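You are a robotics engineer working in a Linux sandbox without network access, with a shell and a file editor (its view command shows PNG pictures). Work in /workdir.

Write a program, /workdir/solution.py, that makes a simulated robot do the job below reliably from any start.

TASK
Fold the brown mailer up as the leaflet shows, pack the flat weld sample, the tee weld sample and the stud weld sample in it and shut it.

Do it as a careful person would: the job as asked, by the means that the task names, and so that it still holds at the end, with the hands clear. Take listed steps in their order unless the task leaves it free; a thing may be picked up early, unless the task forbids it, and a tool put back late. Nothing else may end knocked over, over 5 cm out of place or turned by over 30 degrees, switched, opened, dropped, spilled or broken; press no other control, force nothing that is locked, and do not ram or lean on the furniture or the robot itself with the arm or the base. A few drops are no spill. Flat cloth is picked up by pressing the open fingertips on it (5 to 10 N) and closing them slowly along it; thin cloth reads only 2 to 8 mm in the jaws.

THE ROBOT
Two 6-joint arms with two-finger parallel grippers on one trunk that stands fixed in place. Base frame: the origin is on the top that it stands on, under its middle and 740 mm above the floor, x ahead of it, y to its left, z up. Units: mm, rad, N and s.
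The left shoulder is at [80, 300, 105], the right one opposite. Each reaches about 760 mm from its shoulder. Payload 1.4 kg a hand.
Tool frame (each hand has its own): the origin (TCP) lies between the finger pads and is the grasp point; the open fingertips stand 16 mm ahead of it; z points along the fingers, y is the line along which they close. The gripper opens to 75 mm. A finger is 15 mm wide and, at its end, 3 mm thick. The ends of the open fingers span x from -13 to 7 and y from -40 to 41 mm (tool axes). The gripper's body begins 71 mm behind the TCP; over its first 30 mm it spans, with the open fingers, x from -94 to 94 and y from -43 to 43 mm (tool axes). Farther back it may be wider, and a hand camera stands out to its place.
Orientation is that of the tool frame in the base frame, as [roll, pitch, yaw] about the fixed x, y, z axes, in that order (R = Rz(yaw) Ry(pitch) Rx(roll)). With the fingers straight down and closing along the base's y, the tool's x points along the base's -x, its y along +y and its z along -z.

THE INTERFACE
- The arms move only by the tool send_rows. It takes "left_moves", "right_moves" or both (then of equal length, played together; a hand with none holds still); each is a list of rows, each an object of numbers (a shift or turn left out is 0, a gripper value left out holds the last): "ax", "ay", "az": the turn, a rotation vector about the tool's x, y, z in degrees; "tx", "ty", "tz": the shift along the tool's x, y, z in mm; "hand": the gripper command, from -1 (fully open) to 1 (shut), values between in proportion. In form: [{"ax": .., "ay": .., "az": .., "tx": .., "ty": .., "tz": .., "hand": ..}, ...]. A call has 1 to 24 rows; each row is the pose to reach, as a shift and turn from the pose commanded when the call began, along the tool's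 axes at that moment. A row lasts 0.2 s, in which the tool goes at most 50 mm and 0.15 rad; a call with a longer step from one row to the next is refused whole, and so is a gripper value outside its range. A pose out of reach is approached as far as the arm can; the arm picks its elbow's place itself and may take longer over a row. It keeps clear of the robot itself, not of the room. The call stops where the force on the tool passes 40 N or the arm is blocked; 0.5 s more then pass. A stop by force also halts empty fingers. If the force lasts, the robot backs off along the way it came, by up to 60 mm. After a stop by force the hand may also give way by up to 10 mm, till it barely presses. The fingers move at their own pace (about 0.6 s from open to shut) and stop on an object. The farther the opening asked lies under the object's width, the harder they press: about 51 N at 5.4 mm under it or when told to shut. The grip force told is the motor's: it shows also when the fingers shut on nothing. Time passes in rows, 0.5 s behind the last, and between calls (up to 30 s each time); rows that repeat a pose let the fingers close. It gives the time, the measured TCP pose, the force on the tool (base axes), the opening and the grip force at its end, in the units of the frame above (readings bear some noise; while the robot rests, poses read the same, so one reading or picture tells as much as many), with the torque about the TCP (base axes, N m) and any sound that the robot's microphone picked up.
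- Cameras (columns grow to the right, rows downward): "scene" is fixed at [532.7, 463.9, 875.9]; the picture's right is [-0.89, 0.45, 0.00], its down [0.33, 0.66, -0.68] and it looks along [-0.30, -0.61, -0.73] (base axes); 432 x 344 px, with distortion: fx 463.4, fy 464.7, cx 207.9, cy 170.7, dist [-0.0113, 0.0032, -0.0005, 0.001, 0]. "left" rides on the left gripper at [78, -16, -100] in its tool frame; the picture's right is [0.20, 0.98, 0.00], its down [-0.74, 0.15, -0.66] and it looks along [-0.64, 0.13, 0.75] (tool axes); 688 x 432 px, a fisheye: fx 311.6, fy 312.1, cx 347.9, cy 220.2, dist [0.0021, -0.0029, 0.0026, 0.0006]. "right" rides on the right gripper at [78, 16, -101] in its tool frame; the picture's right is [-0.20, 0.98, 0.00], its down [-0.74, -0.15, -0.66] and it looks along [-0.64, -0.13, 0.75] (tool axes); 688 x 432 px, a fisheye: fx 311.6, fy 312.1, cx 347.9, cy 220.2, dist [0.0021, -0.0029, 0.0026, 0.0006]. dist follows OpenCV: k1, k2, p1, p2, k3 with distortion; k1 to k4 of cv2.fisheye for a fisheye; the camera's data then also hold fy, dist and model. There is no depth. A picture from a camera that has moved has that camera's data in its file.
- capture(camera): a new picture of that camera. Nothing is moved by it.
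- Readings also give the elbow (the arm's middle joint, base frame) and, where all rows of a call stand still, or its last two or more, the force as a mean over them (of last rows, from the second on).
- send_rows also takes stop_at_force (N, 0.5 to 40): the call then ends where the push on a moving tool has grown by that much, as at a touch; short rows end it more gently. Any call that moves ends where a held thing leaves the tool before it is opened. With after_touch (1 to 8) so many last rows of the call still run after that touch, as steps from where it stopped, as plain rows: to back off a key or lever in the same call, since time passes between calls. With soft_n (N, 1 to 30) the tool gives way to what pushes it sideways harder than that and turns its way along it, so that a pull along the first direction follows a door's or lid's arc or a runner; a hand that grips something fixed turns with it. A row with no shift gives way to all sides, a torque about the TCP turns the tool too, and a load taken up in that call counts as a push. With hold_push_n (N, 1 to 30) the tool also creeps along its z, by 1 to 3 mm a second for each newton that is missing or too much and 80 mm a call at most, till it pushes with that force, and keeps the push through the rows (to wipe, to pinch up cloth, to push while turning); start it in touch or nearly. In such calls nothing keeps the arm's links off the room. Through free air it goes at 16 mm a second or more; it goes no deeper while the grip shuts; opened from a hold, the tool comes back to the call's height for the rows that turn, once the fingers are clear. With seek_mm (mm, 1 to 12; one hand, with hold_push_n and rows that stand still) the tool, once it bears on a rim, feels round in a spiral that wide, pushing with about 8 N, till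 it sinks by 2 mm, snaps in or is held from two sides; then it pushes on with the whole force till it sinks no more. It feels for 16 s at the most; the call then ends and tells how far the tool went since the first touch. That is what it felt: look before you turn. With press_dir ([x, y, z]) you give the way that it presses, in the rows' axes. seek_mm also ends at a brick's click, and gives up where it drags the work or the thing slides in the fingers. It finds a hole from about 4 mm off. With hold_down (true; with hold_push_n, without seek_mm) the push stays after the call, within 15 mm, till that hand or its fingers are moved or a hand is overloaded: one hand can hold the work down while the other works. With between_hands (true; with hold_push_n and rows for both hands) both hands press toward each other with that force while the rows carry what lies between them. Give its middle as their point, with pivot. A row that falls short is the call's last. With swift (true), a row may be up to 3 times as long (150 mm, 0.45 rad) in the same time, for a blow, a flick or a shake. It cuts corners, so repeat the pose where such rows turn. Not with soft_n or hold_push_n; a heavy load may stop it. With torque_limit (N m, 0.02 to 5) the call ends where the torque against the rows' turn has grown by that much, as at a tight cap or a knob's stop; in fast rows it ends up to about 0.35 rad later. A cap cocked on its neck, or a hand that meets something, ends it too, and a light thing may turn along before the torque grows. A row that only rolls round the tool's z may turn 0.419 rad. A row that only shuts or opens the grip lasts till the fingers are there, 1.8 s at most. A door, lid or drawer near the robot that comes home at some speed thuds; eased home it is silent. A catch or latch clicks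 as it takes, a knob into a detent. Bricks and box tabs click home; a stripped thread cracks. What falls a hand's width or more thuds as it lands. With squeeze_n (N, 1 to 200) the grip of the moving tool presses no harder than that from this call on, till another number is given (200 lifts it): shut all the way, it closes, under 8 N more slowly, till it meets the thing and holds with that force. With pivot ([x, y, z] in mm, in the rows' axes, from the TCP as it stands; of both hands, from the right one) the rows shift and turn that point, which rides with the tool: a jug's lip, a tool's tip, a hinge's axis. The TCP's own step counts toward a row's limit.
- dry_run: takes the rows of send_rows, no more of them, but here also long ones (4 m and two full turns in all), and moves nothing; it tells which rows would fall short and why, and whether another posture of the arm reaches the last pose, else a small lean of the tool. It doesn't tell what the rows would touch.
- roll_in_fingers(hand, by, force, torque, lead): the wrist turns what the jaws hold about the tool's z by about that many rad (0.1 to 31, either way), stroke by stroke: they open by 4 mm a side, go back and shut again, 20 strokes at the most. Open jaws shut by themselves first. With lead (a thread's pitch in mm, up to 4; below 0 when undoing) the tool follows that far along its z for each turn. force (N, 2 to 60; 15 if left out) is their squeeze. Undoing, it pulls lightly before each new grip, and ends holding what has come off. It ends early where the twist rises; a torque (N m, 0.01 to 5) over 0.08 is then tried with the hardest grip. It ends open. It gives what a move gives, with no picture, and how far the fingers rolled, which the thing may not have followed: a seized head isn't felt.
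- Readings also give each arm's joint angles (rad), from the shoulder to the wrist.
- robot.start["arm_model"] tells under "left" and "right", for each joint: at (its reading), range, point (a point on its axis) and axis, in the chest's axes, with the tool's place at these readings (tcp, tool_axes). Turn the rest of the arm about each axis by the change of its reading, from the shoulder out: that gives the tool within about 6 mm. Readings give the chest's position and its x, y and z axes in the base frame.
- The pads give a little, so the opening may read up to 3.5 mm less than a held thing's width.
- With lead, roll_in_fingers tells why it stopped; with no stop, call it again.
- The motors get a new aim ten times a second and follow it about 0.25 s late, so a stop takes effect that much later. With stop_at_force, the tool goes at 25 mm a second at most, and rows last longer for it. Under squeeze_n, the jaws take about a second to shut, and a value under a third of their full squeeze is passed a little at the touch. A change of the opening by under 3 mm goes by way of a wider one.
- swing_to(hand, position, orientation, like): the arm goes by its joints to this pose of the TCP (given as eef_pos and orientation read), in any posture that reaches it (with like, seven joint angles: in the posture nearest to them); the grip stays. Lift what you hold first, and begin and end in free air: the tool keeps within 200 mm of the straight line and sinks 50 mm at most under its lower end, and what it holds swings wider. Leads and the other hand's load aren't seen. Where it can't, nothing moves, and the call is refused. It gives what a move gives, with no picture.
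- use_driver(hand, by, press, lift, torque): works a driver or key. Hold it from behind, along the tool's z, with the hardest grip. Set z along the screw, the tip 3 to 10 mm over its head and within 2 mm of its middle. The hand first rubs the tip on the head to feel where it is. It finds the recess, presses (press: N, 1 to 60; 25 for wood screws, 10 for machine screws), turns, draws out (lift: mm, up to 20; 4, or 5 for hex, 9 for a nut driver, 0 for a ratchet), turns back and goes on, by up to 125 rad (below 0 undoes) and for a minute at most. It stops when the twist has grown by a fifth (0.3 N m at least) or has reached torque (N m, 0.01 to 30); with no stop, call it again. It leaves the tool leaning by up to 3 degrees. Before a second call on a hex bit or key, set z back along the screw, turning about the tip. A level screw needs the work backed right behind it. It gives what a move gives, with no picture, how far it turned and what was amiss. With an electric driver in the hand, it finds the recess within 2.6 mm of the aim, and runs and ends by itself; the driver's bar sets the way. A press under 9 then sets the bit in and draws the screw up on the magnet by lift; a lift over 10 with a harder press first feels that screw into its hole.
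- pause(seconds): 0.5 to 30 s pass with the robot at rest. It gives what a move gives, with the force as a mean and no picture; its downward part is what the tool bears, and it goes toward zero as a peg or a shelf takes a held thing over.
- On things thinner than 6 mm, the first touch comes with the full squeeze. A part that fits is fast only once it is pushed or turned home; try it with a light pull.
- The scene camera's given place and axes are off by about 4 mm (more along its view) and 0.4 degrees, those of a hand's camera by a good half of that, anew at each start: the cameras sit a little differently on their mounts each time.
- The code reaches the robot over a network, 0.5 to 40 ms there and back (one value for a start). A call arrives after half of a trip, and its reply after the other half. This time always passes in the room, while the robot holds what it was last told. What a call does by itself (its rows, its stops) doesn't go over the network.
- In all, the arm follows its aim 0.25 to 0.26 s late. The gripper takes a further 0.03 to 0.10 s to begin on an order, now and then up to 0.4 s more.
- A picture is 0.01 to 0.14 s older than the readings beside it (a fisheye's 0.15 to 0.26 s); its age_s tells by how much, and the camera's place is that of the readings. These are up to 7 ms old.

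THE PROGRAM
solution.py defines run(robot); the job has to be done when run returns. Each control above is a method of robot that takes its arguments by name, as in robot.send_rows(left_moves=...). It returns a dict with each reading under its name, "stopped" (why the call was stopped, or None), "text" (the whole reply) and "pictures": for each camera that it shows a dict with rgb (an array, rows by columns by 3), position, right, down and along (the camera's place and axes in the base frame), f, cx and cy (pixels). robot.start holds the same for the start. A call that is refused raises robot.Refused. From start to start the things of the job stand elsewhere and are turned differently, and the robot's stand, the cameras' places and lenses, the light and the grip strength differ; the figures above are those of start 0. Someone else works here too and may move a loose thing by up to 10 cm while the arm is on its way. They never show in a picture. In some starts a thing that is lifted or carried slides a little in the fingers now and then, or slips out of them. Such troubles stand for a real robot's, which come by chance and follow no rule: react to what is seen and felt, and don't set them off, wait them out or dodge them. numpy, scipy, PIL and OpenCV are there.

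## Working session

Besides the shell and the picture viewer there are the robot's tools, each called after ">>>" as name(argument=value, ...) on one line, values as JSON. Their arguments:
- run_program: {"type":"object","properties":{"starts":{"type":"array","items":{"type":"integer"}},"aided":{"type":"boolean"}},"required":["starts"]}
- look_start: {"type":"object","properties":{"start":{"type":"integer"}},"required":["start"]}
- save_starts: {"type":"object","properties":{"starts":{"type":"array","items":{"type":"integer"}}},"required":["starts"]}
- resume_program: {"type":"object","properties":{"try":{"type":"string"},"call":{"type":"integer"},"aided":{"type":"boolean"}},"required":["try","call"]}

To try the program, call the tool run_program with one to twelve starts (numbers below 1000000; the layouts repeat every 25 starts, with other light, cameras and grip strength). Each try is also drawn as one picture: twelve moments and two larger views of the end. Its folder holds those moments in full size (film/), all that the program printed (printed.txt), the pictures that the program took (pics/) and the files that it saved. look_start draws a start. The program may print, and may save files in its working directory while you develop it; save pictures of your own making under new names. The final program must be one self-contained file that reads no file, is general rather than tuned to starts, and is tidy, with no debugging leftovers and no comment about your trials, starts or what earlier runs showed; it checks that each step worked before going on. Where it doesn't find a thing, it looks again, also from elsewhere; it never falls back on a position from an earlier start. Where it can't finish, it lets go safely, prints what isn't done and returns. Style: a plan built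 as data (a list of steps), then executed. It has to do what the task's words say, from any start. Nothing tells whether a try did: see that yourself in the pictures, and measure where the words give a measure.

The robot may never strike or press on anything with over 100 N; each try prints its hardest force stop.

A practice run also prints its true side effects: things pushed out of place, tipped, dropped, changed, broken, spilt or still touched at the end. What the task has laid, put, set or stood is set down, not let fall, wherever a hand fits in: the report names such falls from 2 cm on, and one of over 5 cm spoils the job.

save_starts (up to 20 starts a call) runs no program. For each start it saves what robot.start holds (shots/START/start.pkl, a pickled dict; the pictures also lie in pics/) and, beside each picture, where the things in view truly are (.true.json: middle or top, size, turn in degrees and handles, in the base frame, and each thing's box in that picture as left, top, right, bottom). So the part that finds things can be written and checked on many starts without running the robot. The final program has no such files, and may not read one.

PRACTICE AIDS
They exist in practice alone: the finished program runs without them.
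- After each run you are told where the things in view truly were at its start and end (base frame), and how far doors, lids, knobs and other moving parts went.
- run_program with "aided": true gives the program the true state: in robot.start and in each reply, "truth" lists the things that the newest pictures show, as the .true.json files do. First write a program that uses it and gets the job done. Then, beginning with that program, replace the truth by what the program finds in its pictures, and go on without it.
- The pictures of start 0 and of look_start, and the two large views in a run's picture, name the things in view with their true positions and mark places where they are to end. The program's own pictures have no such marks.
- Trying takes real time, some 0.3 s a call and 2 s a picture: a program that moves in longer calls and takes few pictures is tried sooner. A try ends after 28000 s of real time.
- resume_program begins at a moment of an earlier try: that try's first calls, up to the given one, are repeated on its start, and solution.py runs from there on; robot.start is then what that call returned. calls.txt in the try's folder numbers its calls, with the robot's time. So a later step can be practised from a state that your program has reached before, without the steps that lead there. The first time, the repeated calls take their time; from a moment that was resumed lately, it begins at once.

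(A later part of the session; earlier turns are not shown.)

>>> run_program(starts=[27,28,26,37,45,25,40,49,46,34,41,38], aided=true)

```text
start 27: the program ran to its end; ended at 684 s after 368 calls; force stops 0; side effects: none; picture: runs/066_start27/film.png
truly, at the start (base frame, mm): brown mailer middle [173.0, -106.0, 2.0], turned 110.0 degrees; flat weld sample middle [211.0, 122.0, 9.0], turned 7.0 degrees; brown mailer inside top [169.0, -107.0, 3.0], turned 110.0 degrees; tee weld sample middle [225.0, 212.0, 9.0], turned -174.0 degrees; stud weld sample middle [87.0, 85.0, 13.0], turned 52.0 degrees; brown mailer left inner wall middle [236.0, -281.0, 2.0], turned to -0.0 degrees (shut 90.0, open 0.0); brown mailer left front ear middle [285.0, -179.0, 2.0], turned to -0.0 degrees (shut 90.0, open 0.0); brown mailer left wall top middle [225.0, -250.0, 2.0], turned to -0.0 degrees (shut 90.0, open 0.0); brown mailer left outer wall middle [213.0, -218.0, 2.0], turned to -0.0 degrees (shut 90.0, open 0.0); brown mailer front wall middle [249.0, -78.0, 2.0], turned to -0.0 degrees (shut 90.0, open 0.0); brown mailer left back ear middle [134.0, -235.0, 2.0], turned to 0.0 degrees (shut 90.0, open 0.0); brown mailer back wall middle [95.0, -134.0, 2.0], turned to 0.0 degrees (shut 90.0, open 0.0); brown mailer left lid wing middle [54.0, -255.0, 2.0], turned to 0.0 degrees (shut 90.0, open 0.0); brown mailer right inner wall middle [109.0, 69.0, 2.0], turned to -0.0 degrees (shut 90.0, open 0.0); brown mailer lid middle [20.0, -162.0, 2.0], turned to -0.0 degrees (shut 90.0, open 0.0)
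truly, at the end (base frame, mm): brown mailer middle [173.0, -106.0, 2.0], turned 110.0 degrees; flat weld sample middle [238.0, 346.0, 9.0], turned -75.0 degrees; tee weld sample middle [260.0, -465.0, 9.0], turned 50.0 degrees; stud weld sample middle [87.0, 85.0, 13.0], turned 52.0 degrees; brown mailer left inner wall middle [236.0, -281.0, 2.0], turned to -0.0 degrees (shut 90.0, open 0.0); brown mailer left wall top middle [225.0, -250.0, 2.0], turned to -0.0 degrees (shut 90.0, open 0.0); brown mailer left outer wall middle [213.0, -218.0, 2.0], turned to -0.0 degrees (shut 90.0, open 0.0); brown mailer left front ear middle [285.0, -179.0, 2.0], turned to -0.0 degrees (shut 90.0, open 0.0); brown mailer left back ear middle [134.0, -235.0, 2.0], turned to 0.0 degrees (shut 90.0, open 0.0); brown mailer front wall middle [249.0, -78.0, 2.0], turned to -0.0 degrees (shut 90.0, open 0.0); brown mailer left lid wing middle [54.0, -255.0, 2.0], turned to 0.0 degrees (shut 90.0, open 0.0); brown mailer back wall middle [95.0, -134.0, 2.0], turned to 0.0 degrees (shut 90.0, open 0.0); brown mailer right front ear middle [212.0, 23.0, 2.0], turned to -0.0 degrees (shut 90.0, open 0.0); brown mailer right inner wall middle [109.0, 69.0, 2.0], turned to -0.0 degrees (shut 90.0, open 0.0); brown mailer lid middle [20.0, -162.0, 2.0], turned to -0.0 degrees (shut 90.0, open 0.0); brown mailer right wall top middle [120.0, 38.0, 2.0], turned to -0.0 degrees (shut 90.0, open 0.0)
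truly, parts that move: brown mailer left inner wall turns from 90 (shut) to 0 (open) degrees: -0 at the start, -0 to -0 on the way, -0 at the end; brown mailer left front ear turns from 90 (shut) to 0 (open) degrees: -0 at the start, -0 to -0 on the way, -0 at the end; brown mailer left wall top turns from 90 (shut) to 0 (open) degrees: -0 at the start, -0 to -0 on the way, -0 at the end; brown mailer left outer wall turns from 90 (shut) to 0 (open) degrees: -0 at the start, -0 to -0 on the way, -0 at the end; brown mailer front wall turns from 90 (shut) to 0 (open) degrees: -0 at the start, -0 to -0 on the way, -0 at the end; brown mailer left back ear turns from 90 (shut) to 0 (open) degrees: 0 at the start, 0 to 0 on the way, 0 at the end; brown mailer back wall turns from 90 (shut) to 0 (open) degrees: 0 at the start, 0 to 0 on the way, 0 at the end; brown mailer left lid wing turns from 90 (shut) to 0 (open) degrees: 0 at the start, 0 to 0 on the way, 0 at the end

start 28: the program ran to its end; ended at 1575 s after 871 calls; force stops 0; side effects: none; picture: runs/066_start28/film.png
truly, at the start (base frame, mm): brown mailer middle [223.0, -50.0, 2.0], turned 75.0 degrees; flat weld sample middle [326.0, 233.0, 9.0], turned 83.0 degrees; brown mailer inside top [219.0, -49.0, 3.0], turned 75.0 degrees; tee weld sample middle [134.0, 122.0, 9.0], turned -169.0 degrees; brown mailer left front ear middle [274.0, -174.0, 2.0], turned to -0.0 degrees (shut 90.0, open 0.0); brown mailer right inner wall middle [271.0, 130.0, 2.0], turned to -0.0 degrees (shut 90.0, open 0.0); brown mailer right wall top middle [262.0, 98.0, 2.0], turned to -0.0 degrees (shut 90.0, open 0.0); brown mailer left inner wall middle [176.0, -229.0, 2.0], turned to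 -0.0 degrees (shut 90.0, open 0.0); brown mailer left wall top middle [184.0, -198.0, 2.0], turned to -0.0 degrees (shut 90.0, open 0.0); brown mailer left outer wall middle [193.0, -165.0, 2.0], turned to -0.0 degrees (shut 90.0, open 0.0); brown mailer front wall middle [302.0, -71.0, 2.0], turned to 0.0 degrees (shut 90.0, open 0.0); brown mailer right front ear middle [328.0, 34.0, 2.0], turned to -0.0 degrees (shut 90.0, open 0.0); brown mailer right outer wall middle [253.0, 65.0, 2.0], turned to -0.0 degrees (shut 90.0, open 0.0); brown mailer left back ear middle [118.0, -133.0, 2.0], turned to 0.0 degrees (shut 90.0, open 0.0); brown mailer right lid wing middle [91.0, 88.0, 2.0], turned to 0.0 degrees (shut 90.0, open 0.0); brown mailer back wall middle [144.0, -29.0, 2.0], turned to -0.0 degrees (shut 90.0, open 0.0)
truly, at the end (base frame, mm): brown mailer middle [244.0, -2.0, 1.0], turned -73.0 degrees; flat weld sample middle [265.0, 19.0, 12.0], turned 106.0 degrees; brown mailer inside top [248.0, -1.0, 3.0], turned -73.0 degrees; tee weld sample middle [239.0, -47.0, 12.0], turned -163.0 degrees; stud weld sample middle [222.0, 13.0, 13.0], turned -73.0 degrees; brown mailer right wall top middle [270.0, -83.0, 62.0], turned to 90.6 degrees (shut 90.0, open 0.0); brown mailer right outer wall middle [271.0, -86.0, 32.0], turned to 89.5 degrees (shut 90.0, open 0.0); brown mailer left back ear middle [247.0, 88.0, 31.0], turned to 89.4 degrees (shut 90.0, open 0.0); brown mailer right inner wall middle [269.0, -80.0, 33.0], turned to 88.7 degrees (shut 90.0, open 0.0); brown mailer left wall top middle [218.0, 79.0, 62.0], turned to 90.5 degrees (shut 90.0, open 0.0); brown mailer left outer wall middle [217.0, 83.0, 32.0], turned to 89.5 degrees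 (shut 90.0, open 0.0); brown mailer left lid wing middle [226.0, 72.0, 38.0], turned to 92.2 degrees (shut 90.0, open 0.0); brown mailer left inner wall middle [220.0, 76.0, 33.0], turned to 88.9 degrees (shut 90.0, open 0.0); brown mailer back wall middle [294.0, 14.0, 32.0], turned to 87.8 degrees (shut 90.0, open 0.0); brown mailer lid middle [248.0, -1.0, 60.0], turned to 94.9 degrees (shut 90.0, open 0.0); brown mailer front wall middle [194.0, -18.0, 32.0], turned to 88.8 degrees (shut 90.0, open 0.0)
truly, parts that move: brown mailer left front ear turns from 90 (shut) to 0 (open) degrees: -0 at the start, -29.8 to 153.3 on the way, 89.4 at the end; brown mailer right inner wall turns from 90 (shut) to 0 (open) degrees: -0 at the start, -0 to 109.5 on the way, 88.7 at the end; brown mailer right wall top turns from 90 (shut) to 0 (open) degrees: -0 at the start, -3 to 92.9 on the way, 90.6 at the end; brown mailer left inner wall turns from 90 (shut) to 0 (open) degrees: -0 at the start, -0 to 109.4 on the way, 88.9 at the end; brown mailer left wall top turns from 90 (shut) to 0 (open) degrees: -0 at the start, -2.4 to 94.5 on the way, 90.5 at the end; brown mailer left outer wall turns from 90 (shut) to 0 (open) degrees: -0 at the start, -0.3 to 90.5 on the way, 89.5 at the end; brown mailer front wall turns from 90 (shut) to 0 (open) degrees: 0 at the start, 0 to 149 on the way, 88.8 at the end; brown mailer right front ear turns from 90 (shut) to 0 (open) degrees: -0 at the start, -29.8 to 152.1 on the way, 89.4 at the end

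start 26: the program ran to its end; ended at 1653 s after 945 calls; force stops 0; side effects: none; picture: runs/066_start26/film.png
truly, at the start (base frame, mm): brown mailer middle [223.0, -222.0, 2.0], turned 63.0 degrees; flat weld sample middle [294.0, 95.0, 9.0], turned -63.0 degrees; brown mailer inside top [219.0, -220.0, 3.0], turned 63.0 degrees; tee weld sample middle [208.0, 31.0, 9.0], turned 153.0 degrees; stud weld sample middle [87.0, -75.0, 14.0], turned 94.0 degrees; brown mailer front wall middle [296.0, -258.0, 2.0], turned to -0.0 degrees (shut 90.0, open 0.0); brown mailer right front ear middle [343.0, -162.0, 2.0], turned to -0.0 degrees (shut 90.0, open 0.0); brown mailer left front ear middle [247.0, -354.0, 2.0], turned to -0.0 degrees (shut 90.0, open 0.0); brown mailer right outer wall middle [276.0, -115.0, 2.0], turned to 0.0 degrees (shut 90.0, open 0.0); brown mailer left outer wall middle [170.0, -328.0, 2.0], turned to -0.0 degrees (shut 90.0, open 0.0); brown mailer right wall top middle [291.0, -85.0, 2.0], turned to -0.0 degrees (shut 90.0, open 0.0); brown mailer left wall top middle [154.0, -359.0, 2.0], turned to -0.0 degrees (shut 90.0, open 0.0); brown mailer right inner wall middle [306.0, -56.0, 2.0], turned to -0.0 degrees (shut 90.0, open 0.0); brown mailer back wall middle [149.0, -185.0, 2.0], turned to -0.0 degrees (shut 90.0, open 0.0); brown mailer left inner wall middle [140.0, -388.0, 2.0], turned to -0.0 degrees (shut 90.0, open 0.0); brown mailer right back ear middle [199.0, -90.0, 2.0], turned to 0.0 degrees (shut 90.0, open 0.0)
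truly, at the end (base frame, mm): brown mailer middle [244.0, -1.0, 1.0], turned -73.0 degrees; flat weld sample middle [266.0, 12.0, 12.0], turned -73.0 degrees; brown mailer inside top [248.0, 0.0, 3.0], turned -73.0 degrees; tee weld sample middle [238.0, -46.0, 12.0], turned -163.0 degrees; stud weld sample middle [221.0, 14.0, 13.0], turned 107.0 degrees; brown mailer right wall top middle [270.0, -83.0, 62.0], turned to 90.7 degrees (shut 90.0, open 0.0); brown mailer right outer wall middle [270.0, -86.0, 32.0], turned to 89.5 degrees (shut 90.0, open 0.0); brown mailer left back ear middle [246.0, 89.0, 31.0], turned to 89.4 degrees (shut 90.0, open 0.0); brown mailer right inner wall middle [268.0, -79.0, 33.0], turned to 88.6 degrees (shut 90.0, open 0.0); brown mailer left wall top middle [219.0, 80.0, 62.0], turned to 90.6 degrees (shut 90.0, open 0.0); brown mailer left outer wall middle [218.0, 83.0, 32.0], turned to 89.5 degrees (shut 90.0, open 0.0); brown mailer left inner wall middle [220.0, 76.0, 33.0], turned to 88.8 degrees (shut 90.0, open 0.0); brown mailer left lid wing middle [224.0, 72.0, 38.0], turned to 93.2 degrees (shut 90.0, open 0.0); brown mailer back wall middle [293.0, 14.0, 32.0], turned to 89.5 degrees (shut 90.0, open 0.0); brown mailer lid middle [246.0, -1.0, 60.0], turned to 93.2 degrees (shut 90.0, open 0.0); brown mailer front wall middle [195.0, -17.0, 32.0], turned to 89.5 degrees (shut 90.0, open 0.0)
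truly, parts that move: brown mailer front wall turns from 90 (shut) to 0 (open) degrees: -0 at the start, -0 to 147.8 on the way, 89.5 at the end; brown mailer right front ear turns from 90 (shut) to 0 (open) degrees: -0 at the start, -27.2 to 152.5 on the way, 89.4 at the end; brown mailer left front ear turns from 90 (shut) to 0 (open) degrees: -0 at the start, -27.2 to 152.9 on the way, 89.4 at the end; brown mailer right outer wall turns from 90 (shut) to 0 (open) degrees: 0 at the start, -0.2 to 90.8 on the way, 89.5 at the end; brown mailer left outer wall turns from 90 (shut) to 0 (open) degrees: -0 at the start, -0.3 to 90.7 on the way, 89.5 at the end; brown mailer right wall top turns from 90 (shut) to 0 (open) degrees: -0 at the start, -2.8 to 93 on the way, 90.7 at the end; brown mailer left wall top turns from 90 (shut) to 0 (open) degrees: -0 at the start, -3 to 93.9 on the way, 90.6 at the end; brown mailer right inner wall turns from 90 (shut) to 0 (open) degrees: -0 at the start, -0 to 108.8 on the way, 88.6 at the end

start 37: the program ran to its end; ended at 1567 s after 869 calls; force stops 0; side effects: none; picture: runs/066_start37/film.png
truly, at the start (base frame, mm): brown mailer middle [176.0, -178.0, 2.0], turned 82.0 degrees; flat weld sample middle [379.0, -15.0, 9.0], turned 112.0 degrees; brown mailer inside top [172.0, -178.0, 3.0], turned 82.0 degrees; tee weld sample middle [337.0, 97.0, 9.0], turned -83.0 degrees; stud weld sample middle [108.0, 84.0, 11.0], turned -141.0 degrees; brown mailer left front ear middle [241.0, -296.0, 2.0], turned to -0.0 degrees (shut 90.0, open 0.0); brown mailer front wall middle [256.0, -189.0, 2.0], turned to 0.0 degrees (shut 90.0, open 0.0); brown mailer left outer wall middle [159.0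, -296.0, 2.0], turned to -0.0 degrees (shut 90.0, open 0.0); brown mailer left wall top middle [155.0, -330.0, 2.0], turned to -0.0 degrees (shut 90.0, open 0.0); brown mailer right front ear middle [270.0, -83.0, 2.0], turned to -0.0 degrees (shut 90.0, open 0.0); brown mailer left inner wall middle [150.0, -362.0, 2.0], turned to -0.0 degrees (shut 90.0, open 0.0); brown mailer right outer wall middle [192.0, -60.0, 2.0], turned to -0.0 degrees (shut 90.0, open 0.0); brown mailer left back ear middle [81.0, -274.0, 2.0], turned to 0.0 degrees (shut 90.0, open 0.0); brown mailer back wall middle [94.0, -167.0, 2.0], turned to -0.0 degrees (shut 90.0, open 0.0); brown mailer right wall top middle [196.0, -27.0, 2.0], turned to -0.0 degrees (shut 90.0, open 0.0); brown mailer right inner wall middle [201.0, 6.0, 2.0], turned to -0.0 degrees (shut 90.0, open 0.0)
truly, at the end (base frame, mm): brown mailer middle [243.0, -4.0, 1.0], turned -73.0 degrees; flat weld sample middle [265.0, 9.0, 12.0], turned 105.0 degrees; brown mailer inside top [246.0, -3.0, 3.0], turned -73.0 degrees; tee weld sample middle [215.0, 30.0, 12.0], turned 16.0 degrees; stud weld sample middle [230.0, -31.0, 13.0], turned -75.0 degrees; brown mailer right wall top middle [268.0, -85.0, 62.0], turned to 89.9 degrees (shut 90.0, open 0.0); brown mailer right outer wall middle [269.0, -88.0, 32.0], turned to 89.5 degrees (shut 90.0, open 0.0); brown mailer right inner wall middle [266.0, -82.0, 33.0], turned to 89.4 degrees (shut 90.0, open 0.0); brown mailer left back ear middle [247.0, 87.0, 32.0], turned to 89.4 degrees (shut 90.0, open 0.0); brown mailer right lid wing middle [270.0, -75.0, 39.0], turned to 92.9 degrees (shut 90.0, open 0.0); brown mailer left wall top middle [218.0, 78.0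, 62.0], turned to 90.4 degrees (shut 90.0, open 0.0); brown mailer left outer wall middle [217.0, 81.0, 32.0], turned to 89.5 degrees (shut 90.0, open 0.0); brown mailer left lid wing middle [225.0, 70.0, 39.0], turned to 93.1 degrees (shut 90.0, open 0.0); brown mailer left inner wall middle [219.0, 74.0, 33.0], turned to 88.9 degrees (shut 90.0, open 0.0); brown mailer left front ear middle [190.0, 69.0, 31.0], turned to 89.4 degrees (shut 90.0, open 0.0); brown mailer back wall middle [293.0, 12.0, 32.0], turned to 87.3 degrees (shut 90.0, open 0.0)
truly, parts that move: brown mailer left front ear turns from 90 (shut) to 0 (open) degrees: -0 at the start, -27.8 to 152.6 on the way, 89.4 at the end; brown mailer front wall turns from 90 (shut) to 0 (open) degrees: 0 at the start, 0 to 148.3 on the way, 89 at the end; brown mailer left outer wall turns from 90 (shut) to 0 (open) degrees: -0 at the start, -0.2 to 90.6 on the way, 89.5 at the end; brown mailer left wall top turns from 90 (shut) to 0 (open) degrees: -0 at the start, -2.9 to 95.4 on the way, 90.4 at the end; brown mailer right front ear turns from 90 (shut) to 0 (open) degrees: -0 at the start, -27.8 to 152.9 on the way, 89.4 at the end; brown mailer left inner wall turns from 90 (shut) to 0 (open) degrees: -0 at the start, -0 to 108.4 on the way, 88.9 at the end; brown mailer right outer wall turns from 90 (shut) to 0 (open) degrees: -0 at the start, -0.2 to 90.7 on the way, 89.5 at the end; brown mailer left back ear turns from 90 (shut) to 0 (open) degrees: 0 at the start, 0 to 151.4 on the way, 89.4 at the end

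start 45: the program ran to its end; ended at 1542 s after 819 calls; force stops 1, the hardest at 40 N; side effects: none; picture: runs/066_start45/film.png
truly, at the start (base frame, mm): brown mailer middle [231.0, 130.0, 2.0], turned 101.0 degrees; flat weld sample middle [166.0, 580.0, 9.0], turned -56.0 degrees; brown mailer inside top [227.0, 129.0, 3.0], turned 101.0 degrees; tee weld sample middle [175.0, 396.0, 9.0], turned 16.0 degrees; stud weld sample middle [46.0, 571.0, 11.0], turned -84.0 degrees; brown mailer right front ear middle [289.0, 251.0, 2.0], turned to -0.0 degrees (shut 90.0, open 0.0); brown mailer front wall middle [311.0, 146.0, 2.0], turned to 0.0 degrees (shut 90.0, open 0.0); brown mailer right outer wall middle [207.0, 247.0, 2.0], turned to -0.0 degrees (shut 90.0, open 0.0); brown mailer right wall top middle [201.0, 280.0, 2.0], turned to -0.0 degrees (shut 90.0, open 0.0); brown mailer right inner wall middle [194.0, 312.0, 2.0], turned to -0.0 degrees (shut 90.0, open 0.0); brown mailer left front ear middle [331.0, 41.0, 2.0], turned to -0.0 degrees (shut 90.0, open 0.0); brown mailer left inner wall middle [268.0, -52.0, 2.0], turned to -0.0 degrees (shut 90.0, open 0.0); brown mailer right back ear middle [131.0, 219.0, 2.0], turned to 0.0 degrees (shut 90.0, open 0.0); brown mailer back wall middle [151.0, 114.0, 2.0], turned to -0.0 degrees (shut 90.0, open 0.0); brown mailer left wall top middle [261.0, -20.0, 2.0], turned to -0.0 degrees (shut 90.0, open 0.0); brown mailer left outer wall middle [255.0, 13.0, 2.0], turned to -0.0 degrees (shut 90.0, open 0.0)
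truly, at the end (base frame, mm): brown mailer middle [242.0, -3.0, 1.0], turned -74.0 degrees; flat weld sample middle [260.0, 18.0, 12.0], turned 104.0 degrees; brown mailer inside top [245.0, -2.0, 3.0], turned -74.0 degrees; tee weld sample middle [212.0, 34.0, 12.0], turned -164.0 degrees; stud weld sample middle [227.0, -30.0, 13.0], turned 105.0 degrees; brown mailer right wall top middle [266.0, -85.0, 62.0], turned to 89.8 degrees (shut 90.0, open 0.0); brown mailer right outer wall middle [267.0, -88.0, 32.0], turned to 89.5 degrees (shut 90.0, open 0.0); brown mailer right inner wall middle [264.0, -81.0, 33.0], turned to 89.5 degrees (shut 90.0, open 0.0); brown mailer left back ear middle [245.0, 87.0, 30.0], turned to 89.4 degrees (shut 90.0, open 0.0); brown mailer right lid wing middle [265.0, -75.0, 38.0], turned to 93.3 degrees (shut 90.0, open 0.0); brown mailer left wall top middle [217.0, 78.0, 62.0], turned to 89.9 degrees (shut 90.0, open 0.0); brown mailer left outer wall middle [216.0, 82.0, 32.0], turned to 89.5 degrees (shut 90.0, open 0.0); brown mailer left inner wall middle [219.0, 75.0, 33.0], turned to 89.5 degrees (shut 90.0, open 0.0); brown mailer left lid wing middle [223.0, 70.0, 38.0], turned to 93.0 degrees (shut 90.0, open 0.0); brown mailer back wall middle [291.0, 11.0, 32.0], turned to 90.0 degrees (shut 90.0, open 0.0); brown mailer lid middle [243.0, -3.0, 60.0], turned to 92.7 degrees (shut 90.0, open 0.0)
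truly, parts that move: brown mailer right front ear turns from 90 (shut) to 0 (open) degrees: -0 at the start, -24 to 151.7 on the way, 89.4 at the end; brown mailer front wall turns from 90 (shut) to 0 (open) degrees: 0 at the start, 0 to 146.8 on the way, 89.2 at the end; brown mailer right outer wall turns from 90 (shut) to 0 (open) degrees: -0 at the start, -0.2 to 90.7 on the way, 89.5 at the end; brown mailer right wall top turns from 90 (shut) to 0 (open) degrees: -0 at the start, -2.9 to 93.1 on the way, 89.8 at the end; brown mailer right inner wall turns from 90 (shut) to 0 (open) degrees: -0 at the start, -0 to 109.8 on the way, 89.5 at the end; brown mailer left front ear turns from 90 (shut) to 0 (open) degrees: -0 at the start, -24 to 152.4 on the way, 89.4 at the end; brown mailer left inner wall turns from 90 (shut) to 0 (open) degrees: -0 at the start, -0 to 109.3 on the way, 89.5 at the end; brown mailer right back ear turns from 90 (shut) to 0 (open) degrees: 0 at the start, 0 to 150.7 on the way, 89.4 at the end

start 25: the program ran to its end; ended at 1591 s after 873 calls; force stops 0; side effects: none; picture: runs/066_start25/film.png
truly, at the start (base frame, mm): brown mailer middle [191.0, -166.0, 2.0], turned 71.0 degrees; flat weld sample middle [189.0, 89.0, 9.0], turned 157.0 degrees; stud weld sample middle [315.0, 6.0, 11.0], turned 55.0 degrees; brown mailer left front ear middle [233.0, -293.0, 2.0], turned to 0.0 degrees (shut 90.0, open 0.0); brown mailer front wall middle [268.0, -192.0, 2.0], turned to 0.0 degrees (shut 90.0, open 0.0); brown mailer right front ear middle [301.0, -90.0, 2.0], turned to 0.0 degrees (shut 90.0, open 0.0); brown mailer left outer wall middle [153.0, -279.0, 2.0], turned to 0.0 degrees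 (shut 90.0, open 0.0); brown mailer left wall top middle [142.0, -311.0, 2.0], turned to -0.0 degrees (shut 90.0, open 0.0); brown mailer left inner wall middle [132.0, -342.0, 2.0], turned to -0.0 degrees (shut 90.0, open 0.0); brown mailer right outer wall middle [229.0, -53.0, 2.0], turned to -0.0 degrees (shut 90.0, open 0.0); brown mailer right inner wall middle [250.0, 10.0, 2.0], turned to 0.0 degrees (shut 90.0, open 0.0); brown mailer left back ear middle [80.0, -242.0, 2.0], turned to 0.0 degrees (shut 90.0, open 0.0); brown mailer back wall middle [113.0, -140.0, 2.0], turned to -0.0 degrees (shut 90.0, open 0.0); brown mailer left lid wing middle [5.0, -208.0, 2.0], turned to 0.0 degrees (shut 90.0, open 0.0); brown mailer lid middle [37.0, -114.0, 2.0], turned to -0.0 degrees (shut 90.0, open 0.0)
truly, at the end (base frame, mm): brown mailer middle [233.0, -4.0, 1.0], turned -74.0 degrees; flat weld sample middle [264.0, -6.0, 12.0], turned -74.0 degrees; brown mailer inside top [237.0, -3.0, 3.0], turned -74.0 degrees; tee weld sample middle [207.0, 29.0, 12.0], turned 15.0 degrees; stud weld sample middle [223.0, -29.0, 13.0], turned 105.0 degrees; brown mailer right wall top middle [256.0, -86.0, 62.0], turned to 90.5 degrees (shut 90.0, open 0.0); brown mailer right outer wall middle [257.0, -90.0, 32.0], turned to 89.5 degrees (shut 90.0, open 0.0); brown mailer right inner wall middle [255.0, -83.0, 33.0], turned to 88.9 degrees (shut 90.0, open 0.0); brown mailer left back ear middle [238.0, 85.0, 31.0], turned to 89.4 degrees (shut 90.0, open 0.0); brown mailer left wall top middle [211.0, 78.0, 62.0], turned to 90.6 degrees (shut 90.0, open 0.0); brown mailer left outer wall middle [210.0, 81.0, 32.0], turned to 89.5 degrees (shut 90.0, open 0.0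); brown mailer left lid wing middle [214.0, 70.0, 40.0], turned to 90.0 degrees (shut 90.0, open 0.0); brown mailer left inner wall middle [212.0, 74.0, 33.0], turned to 88.7 degrees (shut 90.0, open 0.0); brown mailer back wall middle [283.0, 10.0, 32.0], turned to 89.9 degrees (shut 90.0, open 0.0); brown mailer lid middle [235.0, -4.0, 63.0], turned to 89.8 degrees (shut 90.0, open 0.0); brown mailer tuck flap middle [187.0, -17.0, 36.0], turned to 89.7 degrees (shut 90.0, open 0.0)
truly, parts that move: brown mailer left front ear turns from 90 (shut) to 0 (open) degrees: 0 at the start, -27.4 to 153 on the way, 89.4 at the end; brown mailer front wall turns from 90 (shut) to 0 (open) degrees: 0 at the start, 0 to 147.9 on the way, 90.1 at the end; brown mailer right front ear turns from 90 (shut) to 0 (open) degrees: 0 at the start, -27.4 to 152.2 on the way, 89.4 at the end; brown mailer left outer wall turns from 90 (shut) to 0 (open) degrees: 0 at the start, -0.6 to 90.5 on the way, 89.5 at the end; brown mailer left wall top turns from 90 (shut) to 0 (open) degrees: -0 at the start, -2 to 94.4 on the way, 90.6 at the end; brown mailer left inner wall turns from 90 (shut) to 0 (open) degrees: -0 at the start, -0 to 108.8 on the way, 88.7 at the end; brown mailer right outer wall turns from 90 (shut) to 0 (open) degrees: -0 at the start, -0.3 to 90.8 on the way, 89.5 at the end; brown mailer right inner wall turns from 90 (shut) to 0 (open) degrees: 0 at the start, 0 to 109.5 on the way, 88.9 at the end

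start 40: the program ran to its end; ended at 1543 s after 845 calls; force stops 0; side effects: none; picture: runs/066_start40/film.png
truly, at the start (base frame, mm): brown mailer middle [292.0, 229.0, 2.0], turned 105.0 degrees; flat weld sample middle [313.0, 585.0, 9.0], turned 17.0 degrees; brown mailer inside top [288.0, 228.0, 3.0], turned 105.0 degrees; tee weld sample middle [203.0, 625.0, 9.0], turned -74.0 degrees; stud weld sample middle [-4.0, 506.0, 11.0], turned -16.0 degrees; brown mailer front wall middle [371.0, 251.0, 2.0], turned to 0.0 degrees (shut 90.0, open 0.0); brown mailer right front ear middle [342.0, 354.0, 2.0], turned to -0.0 degrees (shut 90.0, open 0.0); brown mailer right outer wall middle [261.0, 344.0, 2.0], turned to -0.0 degrees (shut 90.0, open 0.0); brown mailer left front ear middle [398.0, 147.0, 2.0], turned to -0.0 degrees (shut 90.0, open 0.0); brown mailer right wall top middle [252.0, 377.0, 2.0], turned to -0.0 degrees (shut 90.0, open 0.0); brown mailer right inner wall middle [243.0, 408.0, 2.0], turned to -0.0 degrees (shut 90.0, open 0.0); brown mailer left outer wall middle [324.0, 114.0, 2.0], turned to -0.0 degrees (shut 90.0, open 0.0); brown mailer back wall middle [213.0, 207.0, 2.0], turned to -0.0 degrees (shut 90.0, open 0.0); brown mailer right back ear middle [186.0, 312.0, 2.0], turned to 0.0 degrees (shut 90.0, open 0.0); brown mailer left wall top middle [333.0, 82.0, 2.0], turned to -0.0 degrees (shut 90.0, open 0.0); brown mailer left back ear middle [243.0, 104.0, 2.0], turned to 0.0 degrees (shut 90.0, open 0.0)
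truly, at the end (base frame, mm): brown mailer middle [243.0, -3.0, 1.0], turned -74.0 degrees; flat weld sample middle [263.0, 17.0, 12.0], turned -74.0 degrees; brown mailer inside top [247.0, -2.0, 3.0], turned -74.0 degrees; tee weld sample middle [215.0, 36.0, 12.0], turned -164.0 degrees; stud weld sample middle [233.0, -29.0, 13.0], turned -74.0 degrees; brown mailer right wall top middle [267.0, -85.0, 62.0], turned to 91.1 degrees (shut 90.0, open 0.0); brown mailer right outer wall middle [268.0, -88.0, 32.0], turned to 89.5 degrees (shut 90.0, open 0.0); brown mailer left back ear middle [247.0, 87.0, 30.0], turned to 89.4 degrees (shut 90.0, open 0.0); brown mailer right inner wall middle [266.0, -81.0, 33.0], turned to 88.2 degrees (shut 90.0, open 0.0); brown mailer left wall top middle [220.0, 79.0, 62.0], turned to 91.7 degrees (shut 90.0, open 0.0); brown mailer left outer wall middle [219.0, 82.0, 32.0], turned to 89.5 degrees (shut 90.0, open 0.0); brown mailer left inner wall middle [221.0, 75.0, 33.0], turned to 87.6 degrees (shut 90.0, open 0.0); brown mailer left lid wing middle [225.0, 71.0, 38.0], turned to 93.2 degrees (shut 90.0, open 0.0); brown mailer back wall middle [293.0, 11.0, 32.0], turned to 90.2 degrees (shut 90.0, open 0.0); brown mailer lid middle [245.0, -3.0, 60.0], turned to 92.5 degrees (shut 90.0, open 0.0); brown mailer front wall middle [193.0, -17.0, 32.0], turned to 89.0 degrees (shut 90.0, open 0.0)
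truly, parts that move: brown mailer front wall turns from 90 (shut) to 0 (open) degrees: 0 at the start, 0 to 147.4 on the way, 89 at the end; brown mailer right front ear turns from 90 (shut) to 0 (open) degrees: -0 at the start, -25.8 to 152.7 on the way, 89.4 at the end; brown mailer right outer wall turns from 90 (shut) to 0 (open) degrees: -0 at the start, -0.2 to 90.8 on the way, 89.5 at the end; brown mailer left front ear turns from 90 (shut) to 0 (open) degrees: -0 at the start, -25.8 to 152.2 on the way, 89.4 at the end; brown mailer right wall top turns from 90 (shut) to 0 (open) degrees: -0 at the start, -2.7 to 92.6 on the way, 91.1 at the end; brown mailer right inner wall turns from 90 (shut) to 0 (open) degrees: -0 at the start, -0.1 to 109.6 on the way, 88.2 at the end; brown mailer left outer wall turns from 90 (shut) to 0 (open) degrees: -0 at the start, -0.3 to 90.6 on the way, 89.5 at the end; brown mailer back wall turns from 90 (shut) to 0 (open) degrees: -0 at the start, -0.1 to 91.3 on the way, 90.2 at the end

start 49: the program ran to its end; ended at 1533 s after 862 calls; force stops 0; side effects: none; picture: runs/066_start49/film.png
truly, at the start (base frame, mm): brown mailer middle [176.0, -69.0, 2.0], turned 77.0 degrees; brown mailer inside top [172.0, -68.0, 3.0], turned 77.0 degrees; tee weld sample middle [322.0, 87.0, 9.0], turned 166.0 degrees; stud weld sample middle [203.0, 127.0, 13.0], turned 64.0 degrees; brown mailer left front ear middle [230.0, -192.0, 2.0], turned to -0.0 degrees (shut 90.0, open 0.0); brown mailer front wall middle [255.0, -88.0, 2.0], turned to -0.0 degrees (shut 90.0, open 0.0); brown mailer right inner wall middle [219.0, 111.0, 2.0], turned to 0.0 degrees (shut 90.0, open 0.0); brown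 mailer left wall top middle [141.0, -218.0, 2.0], turned to -0.0 degrees (shut 90.0, open 0.0); brown mailer left inner wall middle [133.0, -250.0, 2.0], turned to -0.0 degrees (shut 90.0, open 0.0); brown mailer left outer wall middle [148.0, -185.0, 2.0], turned to -0.0 degrees (shut 90.0, open 0.0); brown mailer right wall top middle [211.0, 79.0, 2.0], turned to -0.0 degrees (shut 90.0, open 0.0); brown mailer right front ear middle [279.0, 17.0, 2.0], turned to -0.0 degrees (shut 90.0, open 0.0); brown mailer right outer wall middle [203.0, 46.0, 2.0], turned to -0.0 degrees (shut 90.0, open 0.0); brown mailer left back ear middle [73.0, -155.0, 2.0], turned to 0.0 degrees (shut 90.0, open 0.0); brown mailer right back ear middle [122.0, 54.0, 2.0], turned to 0.0 degrees (shut 90.0, open 0.0); brown mailer back wall middle [96.0, -50.0, 2.0], turned to 0.0 degrees (shut 90.0, open 0.0)
truly, at the end (base frame, mm): brown mailer middle [241.0, -2.0, 1.0], turned -73.0 degrees; flat weld sample middle [267.0, 16.0, 12.0], turned -73.0 degrees; brown mailer inside top [245.0, -1.0, 3.0], turned -73.0 degrees; tee weld sample middle [215.0, 35.0, 12.0], turned -163.0 degrees; stud weld sample middle [234.0, -27.0, 13.0], turned 107.0 degrees; brown mailer right wall top middle [267.0, -83.0, 63.0], turned to 88.4 degrees (shut 90.0, open 0.0); brown mailer right outer wall middle [268.0, -86.0, 32.0], turned to 89.5 degrees (shut 90.0, open 0.0); brown mailer left back ear middle [244.0, 88.0, 30.0], turned to 89.5 degrees (shut 90.0, open 0.0); brown mailer right inner wall middle [265.0, -80.0, 33.0], turned to 90.9 degrees (shut 90.0, open 0.0); brown mailer left wall top middle [216.0, 80.0, 63.0], turned to 86.0 degrees (shut 90.0, open 0.0); brown mailer left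 outer wall middle [215.0, 83.0, 32.0], turned to 89.5 degrees (shut 90.0, open 0.0); brown mailer left inner wall middle [217.0, 76.0, 33.0], turned to 93.3 degrees (shut 90.0, open 0.0); brown mailer left lid wing middle [221.0, 71.0, 38.0], turned to 94.5 degrees (shut 90.0, open 0.0); brown mailer back wall middle [290.0, 13.0, 32.0], turned to 90.8 degrees (shut 90.0, open 0.0); brown mailer lid middle [242.0, -2.0, 60.0], turned to 91.9 degrees (shut 90.0, open 0.0); brown mailer tuck flap middle [195.0, -16.0, 31.0], turned to 87.5 degrees (shut 90.0, open 0.0)
truly, parts that move: brown mailer left front ear turns from 90 (shut) to 0 (open) degrees: -0 at the start, -7.6 to 153.2 on the way, 89.4 at the end; brown mailer front wall turns from 90 (shut) to 0 (open) degrees: -0 at the start, -0 to 140.2 on the way, 87.1 at the end; brown mailer right inner wall turns from 90 (shut) to 0 (open) degrees: 0 at the start, 0 to 109.9 on the way, 90.9 at the end; brown mailer left wall top turns from 90 (shut) to 0 (open) degrees: -0 at the start, -2.1 to 90.5 on the way, 86 at the end; brown mailer left inner wall turns from 90 (shut) to 0 (open) degrees: -0 at the start, -0 to 110.8 on the way, 93.3 at the end; brown mailer left outer wall turns from 90 (shut) to 0 (open) degrees: -0 at the start, -1.2 to 91 on the way, 89.5 at the end; brown mailer right wall top turns from 90 (shut) to 0 (open) degrees: -0 at the start, -2.8 to 90.3 on the way, 88.4 at the end; brown mailer right front ear turns from 90 (shut) to 0 (open) degrees: -0 at the start, -7.6 to 152 on the way, 89.4 at the end

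start 46: the program ran to its end; ended at 1565 s after 882 calls; force stops 0; side effects: none; picture: runs/066_start46/film.png
truly, at the start (base frame, mm): brown mailer middle [266.0, -266.0, 2.0], turned 72.0 degrees; flat weld sample middle [243.0, 62.0, 9.0], turned 38.0 degrees; brown mailer inside top [262.0, -265.0, 3.0], turned 72.0 degrees; tee weld sample middle [86.0, 148.0, 9.0], turned -33.0 degrees; stud weld sample middle [7.0, 166.0, 11.0], turned 112.0 degrees; brown mailer front wall middle [344.0, -291.0, 2.0], turned to 0.0 degrees (shut 90.0, open 0.0); brown mailer right front ear middle [376.0, -189.0, 2.0], turned to -0.0 degrees (shut 90.0, open 0.0); brown mailer left front ear middle [310.0, -393.0, 2.0], turned to -0.0 degrees (shut 90.0, open 0.0); brown mailer right outer wall middle [303.0, -153.0, 2.0], turned to -0.0 degrees (shut 90.0, open 0.0); brown mailer left outer wall middle [229.0, -380.0, 2.0], turned to -0.0 degrees (shut 90.0, open 0.0); brown mailer right wall top middle [313.0, -121.0, 2.0], turned to -0.0 degrees (shut 90.0, open 0.0); brown mailer left wall top middle [219.0, -412.0, 2.0], turned to -0.0 degrees (shut 90.0, open 0.0); brown mailer back wall middle [188.0, -241.0, 2.0], turned to -0.0 degrees (shut 90.0, open 0.0); brown mailer right inner wall middle [323.0, -89.0, 2.0], turned to -0.0 degrees (shut 90.0, open 0.0); brown mailer right back ear middle [223.0, -139.0, 2.0], turned to 0.0 degrees (shut 90.0, open 0.0); brown mailer left inner wall middle [209.0, -443.0, 2.0], turned to -0.0 degrees (shut 90.0, open 0.0)
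truly, at the end (base frame, mm): brown mailer middle [243.0, -4.0, 1.0], turned -74.0 degrees; flat weld sample middle [263.0, 12.0, 12.0], turned -77.0 degrees; brown mailer inside top [247.0, -3.0, 3.0], turned -74.0 degrees; tee weld sample middle [215.0, 32.0, 12.0], turned 16.0 degrees; stud weld sample middle [232.0, -31.0, 13.0], turned 107.0 degrees; brown mailer right wall top middle [266.0, -86.0, 62.0], turned to 89.5 degrees (shut 90.0, open 0.0); brown mailer right outer wall middle [267.0, -89.0, 32.0], turned to 89.5 degrees (shut 90.0, open 0.0); brown mailer right inner wall middle [265.0, -82.0, 33.0], turned to 89.8 degrees (shut 90.0, open 0.0); brown mailer left back ear middle [248.0, 86.0, 30.0], turned to 89.4 degrees (shut 90.0, open 0.0); brown mailer left wall top middle [220.0, 78.0, 63.0], turned to 89.2 degrees (shut 90.0, open 0.0); brown mailer left outer wall middle [219.0, 81.0, 32.0], turned to 89.5 degrees (shut 90.0, open 0.0); brown mailer left lid wing middle [225.0, 68.0, 39.0], turned to 96.0 degrees (shut 90.0, open 0.0); brown mailer back wall middle [292.0, 10.0, 32.0], turned to 90.6 degrees (shut 90.0, open 0.0); brown mailer lid middle [244.0, -4.0, 61.0], turned to 91.4 degrees (shut 90.0, open 0.0); brown mailer tuck flap middle [196.0, -17.0, 32.0], turned to 88.1 degrees (shut 90.0, open 0.0); brown mailer front wall middle [193.0, -18.0, 32.0], turned to 88.9 degrees (shut 90.0, open 0.0)
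truly, parts that move: brown mailer front wall turns from 90 (shut) to 0 (open) degrees: 0 at the start, 0 to 148.7 on the way, 88.9 at the end; brown mailer right front ear turns from 90 (shut) to 0 (open) degrees: -0 at the start, -28.4 to 151.9 on the way, 89.4 at the end; brown mailer left front ear turns from 90 (shut) to 0 (open) degrees: -0 at the start, -28.4 to 152.4 on the way, 89.4 at the end; brown mailer right outer wall turns from 90 (shut) to 0 (open) degrees: -0 at the start, -0.2 to 90.8 on the way, 89.5 at the end; brown mailer left outer wall turns from 90 (shut) to 0 (open) degrees: -0 at the start, -0.2 to 90.5 on the way, 89.5 at the end; brown mailer right wall top turns from 90 (shut) to 0 (open) degrees: -0 at the start, -3 to 92.2 on the way, 89.5 at the end; brown mailer left wall top turns from 90 (shut) to 0 (open) degrees: -0 at the start, -3 to 93.6 on the way, 89.2 at the end; brown mailer back wall turns from 90 (shut) to 0 (open) degrees: -0 at the start, -0.1 to 91.3 on the way, 90.6 at the end

start 34: the program ran to its end; ended at 1520 s after 863 calls; force stops 0; side effects: none; picture: runs/066_start34/film.png
truly, at the start (base frame, mm): brown mailer middle [243.0, -164.0, 2.0], turned -3.0 degrees; flat weld sample middle [37.0, 149.0, 9.0], turned -155.0 degrees; brown mailer inside top [243.0, -160.0, 3.0], turned -3.0 degrees; tee weld sample middle [329.0, 241.0, 9.0], turned 5.0 degrees; stud weld sample middle [361.0, 51.0, 11.0], turned 167.0 degrees; brown mailer right front ear middle [347.0, -249.0, 2.0], turned to -0.0 degrees (shut 90.0, open 0.0); brown mailer right wall top middle [396.0, -171.0, 2.0], turned to -0.0 degrees (shut 90.0, open 0.0); brown mailer right inner wall middle [429.0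, -172.0, 2.0], turned to -0.0 degrees (shut 90.0, open 0.0); brown mailer right outer wall middle [362.0, -169.0, 2.0], turned to -0.0 degrees (shut 90.0, open 0.0); brown mailer front wall middle [239.0, -245.0, 2.0], turned to 0.0 degrees (shut 90.0, open 0.0); brown mailer right back ear middle [354.0, -88.0, 2.0], turned to 0.0 degrees (shut 90.0, open 0.0); brown mailer back wall middle [247.0, -82.0, 2.0], turned to -0.0 degrees (shut 90.0, open 0.0); brown mailer tuck flap middle [254.0, 75.0, 2.0], turned to -0.0 degrees (shut 90.0, open 0.0); brown mailer left front ear middle [132.0, -239.0, 2.0], turned to -0.0 degrees (shut 90.0, open 0.0); brown mailer right lid wing middle [350.0, -6.0, 2.0], turned to 0.0 degrees (shut 90.0, open 0.0); brown mailer left outer wall middle [124.0, -158.0, 2.0], turned to -0.0 degrees (shut 90.0, open 0.0)
truly, at the end (base frame, mm): brown mailer middle [238.0, -4.0, 1.0], turned -75.0 degrees; flat weld sample middle [264.0, 13.0, 12.0], turned -78.0 degrees; brown mailer inside top [242.0, -3.0, 3.0], turned -75.0 degrees; tee weld sample middle [211.0, 34.0, 12.0], turned -165.0 degrees; stud weld sample middle [228.0, -32.0, 13.0], turned 105.0 degrees; brown mailer right wall top middle [260.0, -87.0, 62.0], turned to 89.5 degrees (shut 90.0, open 0.0); brown mailer right outer wall middle [261.0, -90.0, 32.0], turned to 89.5 degrees (shut 90.0, open 0.0); brown mailer right inner wall middle [259.0, -83.0, 33.0], turned to 89.8 degrees (shut 90.0, open 0.0); brown mailer left back ear middle [244.0, 86.0, 31.0], turned to 89.4 degrees (shut 90.0, open 0.0); brown mailer left wall top middle [215.0, 78.0, 63.0], turned to 89.1 degrees (shut 90.0, open 0.0); brown mailer left outer wall middle [215.0, 81.0, 32.0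], turned to 89.5 degrees (shut 90.0, open 0.0); brown mailer left lid wing middle [221.0, 69.0, 39.0], turned to 94.7 degrees (shut 90.0, open 0.0); brown mailer lid middle [241.0, -4.0, 62.0], turned to 92.2 degrees (shut 90.0, open 0.0); brown mailer back wall middle [288.0, 9.0, 32.0], turned to 88.7 degrees (shut 90.0, open 0.0); brown mailer tuck flap middle [192.0, -17.0, 34.0], turned to 87.1 degrees (shut 90.0, open 0.0); brown mailer front wall middle [187.0, -18.0, 32.0], turned to 88.1 degrees (shut 90.0, open 0.0)
truly, parts that move: brown mailer right front ear turns from 90 (shut) to 0 (open) degrees: -0 at the start, -27.8 to 151.7 on the way, 89.4 at the end; brown mailer right wall top turns from 90 (shut) to 0 (open) degrees: -0 at the start, -2.8 to 92.6 on the way, 89.5 at the end; brown mailer right inner wall turns from 90 (shut) to 0 (open) degrees: -0 at the start, -0.1 to 109.8 on the way, 89.8 at the end; brown mailer right outer wall turns from 90 (shut) to 0 (open) degrees: -0 at the start, -0.2 to 90.9 on the way, 89.5 at the end; brown mailer front wall turns from 90 (shut) to 0 (open) degrees: 0 at the start, 0 to 148.4 on the way, 88.1 at the end; brown mailer right back ear turns from 90 (shut) to 0 (open) degrees: 0 at the start, 0 to 150.7 on the way, 89.4 at the end; brown mailer back wall turns from 90 (shut) to 0 (open) degrees: -0 at the start, -0.2 to 91.3 on the way, 88.7 at the end; brown mailer tuck flap turns from 90 (shut) to 0 (open) degrees: -0 at the start, -0 to 129.3 on the way, 87.1 at the end

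start 41: the program ran to its end; ended at 1533 s after 861 calls; force stops 0; side effects: none; picture: runs/066_start41/film.png
truly, at the start (base frame, mm): brown mailer middle [191.0, -135.0, 2.0], turned 114.0 degrees; flat weld sample middle [260.0, 54.0, 9.0], turned -172.0 degrees; brown mailer inside top [187.0, -136.0, 3.0], turned 114.0 degrees; tee weld sample middle [184.0, 138.0, 9.0], turned -36.0 degrees; stud weld sample middle [90.0, 70.0, 12.0], turned -135.0 degrees; brown mailer left inner wall middle [267.0, -304.0, 2.0], turned to -0.0 degrees (shut 90.0, open 0.0); brown mailer left front ear middle [309.0, -199.0, 2.0], turned to -0.0 degrees (shut 90.0, open 0.0); brown mailer left wall top middle [254.0, -274.0, 2.0], turned to -0.0 degrees (shut 90.0, open 0.0); brown mailer left outer wall middle [240.0, -243.0, 2.0], turned to 0.0 degrees (shut 90.0, open 0.0); brown mailer front wall middle [266.0, -101.0, 2.0], turned to -0.0 degrees (shut 90.0, open 0.0); brown mailer left back ear middle [162.0, -266.0, 2.0], turned to 0.0 degrees (shut 90.0, open 0.0); brown mailer back wall middle [116.0, -168.0, 2.0], turned to 0.0 degrees (shut 90.0, open 0.0); brown mailer left lid wing middle [84.0, -292.0, 2.0], turned to 0.0 degrees (shut 90.0, open 0.0); brown mailer right front ear middle [220.0, -3.0, 2.0], turned to -0.0 degrees (shut 90.0, open 0.0); brown mailer lid middle [43.0, -201.0, 2.0], turned to 0.0 degrees (shut 90.0, open 0.0); brown mailer right outer wall middle [142.0, -26.0, 2.0], turned to -0.0 degrees (shut 90.0, open 0.0)
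truly, at the end (base frame, mm): brown mailer middle [245.0, 0.0, 1.0], turned -73.0 degrees; flat weld sample middle [270.0, 18.0, 12.0], turned 107.0 degrees; brown mailer inside top [249.0, 1.0, 3.0], turned -73.0 degrees; tee weld sample middle [242.0, -44.0, 12.0], turned -163.0 degrees; stud weld sample middle [224.0, 17.0, 13.0], turned -73.0 degrees; brown mailer right wall top middle [270.0, -82.0, 63.0], turned to 88.3 degrees (shut 90.0, open 0.0); brown mailer right outer wall middle [271.0, -85.0, 32.0], turned to 89.5 degrees (shut 90.0, open 0.0); brown mailer left back ear middle [247.0, 89.0, 30.0], turned to 89.4 degrees (shut 90.0, open 0.0); brown mailer left wall top middle [220.0, 81.0, 63.0], turned to 87.2 degrees (shut 90.0, open 0.0); brown mailer right inner wall middle [269.0, -78.0, 33.0], turned to 91.0 degrees (shut 90.0, open 0.0); brown mailer left outer wall middle [219.0, 84.0, 32.0], turned to 89.5 degrees (shut 90.0, open 0.0); brown mailer left lid wing middle [225.0, 72.0, 38.0], turned to 94.1 degrees (shut 90.0, open 0.0); brown mailer left front ear middle [192.0, 72.0, 31.0], turned to 89.4 degrees (shut 90.0, open 0.0); brown mailer back wall middle [294.0, 15.0, 32.0], turned to 90.3 degrees (shut 90.0, open 0.0); brown mailer lid middle [246.0, 0.0, 60.0], turned to 92.4 degrees (shut 90.0, open 0.0); brown mailer front wall middle [195.0, -16.0, 32.0], turned to 89.3 degrees (shut 90.0, open 0.0)
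truly, parts that move: brown mailer left inner wall turns from 90 (shut) to 0 (open) degrees: -0 at the start, -0 to 110.3 on the way, 92.1 at the end; brown mailer left front ear turns from 90 (shut) to 0 (open) degrees: -0 at the start, -7.3 to 152.9 on the way, 89.4 at the end; brown mailer left wall top turns from 90 (shut) to 0 (open) degrees: -0 at the start, -2.6 to 91 on the way, 87.2 at the end; brown mailer left outer wall turns from 90 (shut) to 0 (open) degrees: 0 at the start, -0.2 to 91 on the way, 89.5 at the end; brown mailer front wall turns from 90 (shut) to 0 (open) degrees: -0 at the start, -0 to 140 on the way, 89.3 at the end; brown mailer left back ear turns from 90 (shut) to 0 (open) degrees: 0 at the start, 0 to 151 on the way, 89.4 at the end; brown mailer back wall turns from 90 (shut) to 0 (open) degrees: 0 at the start, -0.2 to 91.3 on the way, 90.3 at the end; brown mailer left lid wing turns from 90 (shut) to 0 (open) degrees: 0 at the start, -1.1 to 159.7 on the way, 94.1 at the end

start 38: the program ran to its end; ended at 1523 s after 866 calls; force stops 2, the hardest at 40 N; side effects: none; picture: runs/066_start38/film.png
truly, at the start (base frame, mm): brown mailer middle [207.0, -97.0, 2.0], turned 103.0 degrees; flat weld sample middle [263.0, 112.0, 9.0], turned -64.0 degrees; brown mailer inside top [204.0, -98.0, 3.0], turned 103.0 degrees; tee weld sample middle [363.0, 48.0, 9.0], turned -6.0 degrees; stud weld sample middle [103.0, 72.0, 11.0], turned -91.0 degrees; brown mailer left front ear middle [310.0, -183.0, 2.0], turned to -0.0 degrees (shut 90.0, open 0.0); brown mailer left inner wall middle [249.0, -278.0, 2.0], turned to -0.0 degrees (shut 90.0, open 0.0); brown mailer left wall top middle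 [242.0, -246.0, 2.0], turned to -0.0 degrees (shut 90.0, open 0.0); brown mailer left outer wall middle [234.0, -213.0, 2.0], turned to -0.0 degrees (shut 90.0, open 0.0); brown mailer front wall middle [287.0, -78.0, 2.0], turned to -0.0 degrees (shut 90.0, open 0.0); brown mailer left back ear middle [153.0, -220.0, 2.0], turned to 0.0 degrees (shut 90.0, open 0.0); brown mailer right front ear middle [262.0, 26.0, 2.0], turned to -0.0 degrees (shut 90.0, open 0.0); brown mailer right inner wall middle [166.0, 84.0, 2.0], turned to -0.0 degrees (shut 90.0, open 0.0); brown mailer back wall middle [127.0, -115.0, 2.0], turned to 0.0 degrees (shut 90.0, open 0.0); brown mailer right wall top middle [173.0, 52.0, 2.0], turned to -0.0 degrees (shut 90.0, open 0.0); brown mailer left lid wing middle [71.0, -230.0, 2.0], turned to 0.0 degrees (shut 90.0, open 0.0)
truly, at the end (base frame, mm): brown mailer middle [236.0, -4.0, 1.0], turned -75.0 degrees; flat weld sample middle [256.0, 14.0, 12.0], turned -74.0 degrees; brown mailer inside top [240.0, -3.0, 3.0], turned -75.0 degrees; tee weld sample middle [226.0, -49.0, 12.0], turned -166.0 degrees; stud weld sample middle [212.0, 13.0, 13.0], turned -75.0 degrees; brown mailer right wall top middle [259.0, -86.0, 62.0], turned to 89.7 degrees (shut 90.0, open 0.0); brown mailer right outer wall middle [259.0, -89.0, 32.0], turned to 89.5 degrees (shut 90.0, open 0.0); brown mailer right inner wall middle [258.0, -82.0, 33.0], turned to 89.6 degrees (shut 90.0, open 0.0); brown mailer left back ear middle [243.0, 86.0, 31.0], turned to 89.4 degrees (shut 90.0, open 0.0); brown mailer left wall top middle [214.0, 78.0, 62.0], turned to 90.0 degrees (shut 90.0, open 0.0); brown mailer left outer wall middle [214.0, 82.0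, 32.0], turned to 89.5 degrees (shut 90.0, open 0.0); brown mailer left lid wing middle [221.0, 72.0, 38.0], turned to 89.0 degrees (shut 90.0, open 0.0); brown mailer lid middle [240.0, -3.0, 60.0], turned to 94.4 degrees (shut 90.0, open 0.0); brown mailer back wall middle [287.0, 10.0, 32.0], turned to 88.3 degrees (shut 90.0, open 0.0); brown mailer tuck flap middle [191.0, -16.0, 31.0], turned to 84.9 degrees (shut 90.0, open 0.0); brown mailer front wall middle [187.0, -17.0, 32.0], turned to 90.2 degrees (shut 90.0, open 0.0)
truly, parts that move: brown mailer left front ear turns from 90 (shut) to 0 (open) degrees: -0 at the start, -30.8 to 152.7 on the way, 89.4 at the end; brown mailer left inner wall turns from 90 (shut) to 0 (open) degrees: -0 at the start, -0 to 110.1 on the way, 89.3 at the end; brown mailer left wall top turns from 90 (shut) to 0 (open) degrees: -0 at the start, -2.7 to 93.4 on the way, 90 at the end; brown mailer left outer wall turns from 90 (shut) to 0 (open) degrees: -0 at the start, -0.3 to 90.5 on the way, 89.5 at the end; brown mailer front wall turns from 90 (shut) to 0 (open) degrees: -0 at the start, -0 to 149.2 on the way, 90.2 at the end; brown mailer left back ear turns from 90 (shut) to 0 (open) degrees: 0 at the start, 0 to 150.8 on the way, 89.4 at the end; brown mailer right front ear turns from 90 (shut) to 0 (open) degrees: -0 at the start, -30.8 to 151.6 on the way, 89.4 at the end; brown mailer right inner wall turns from 90 (shut) to 0 (open) degrees: -0 at the start, -0 to 110.1 on the way, 89.6 at the end
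```

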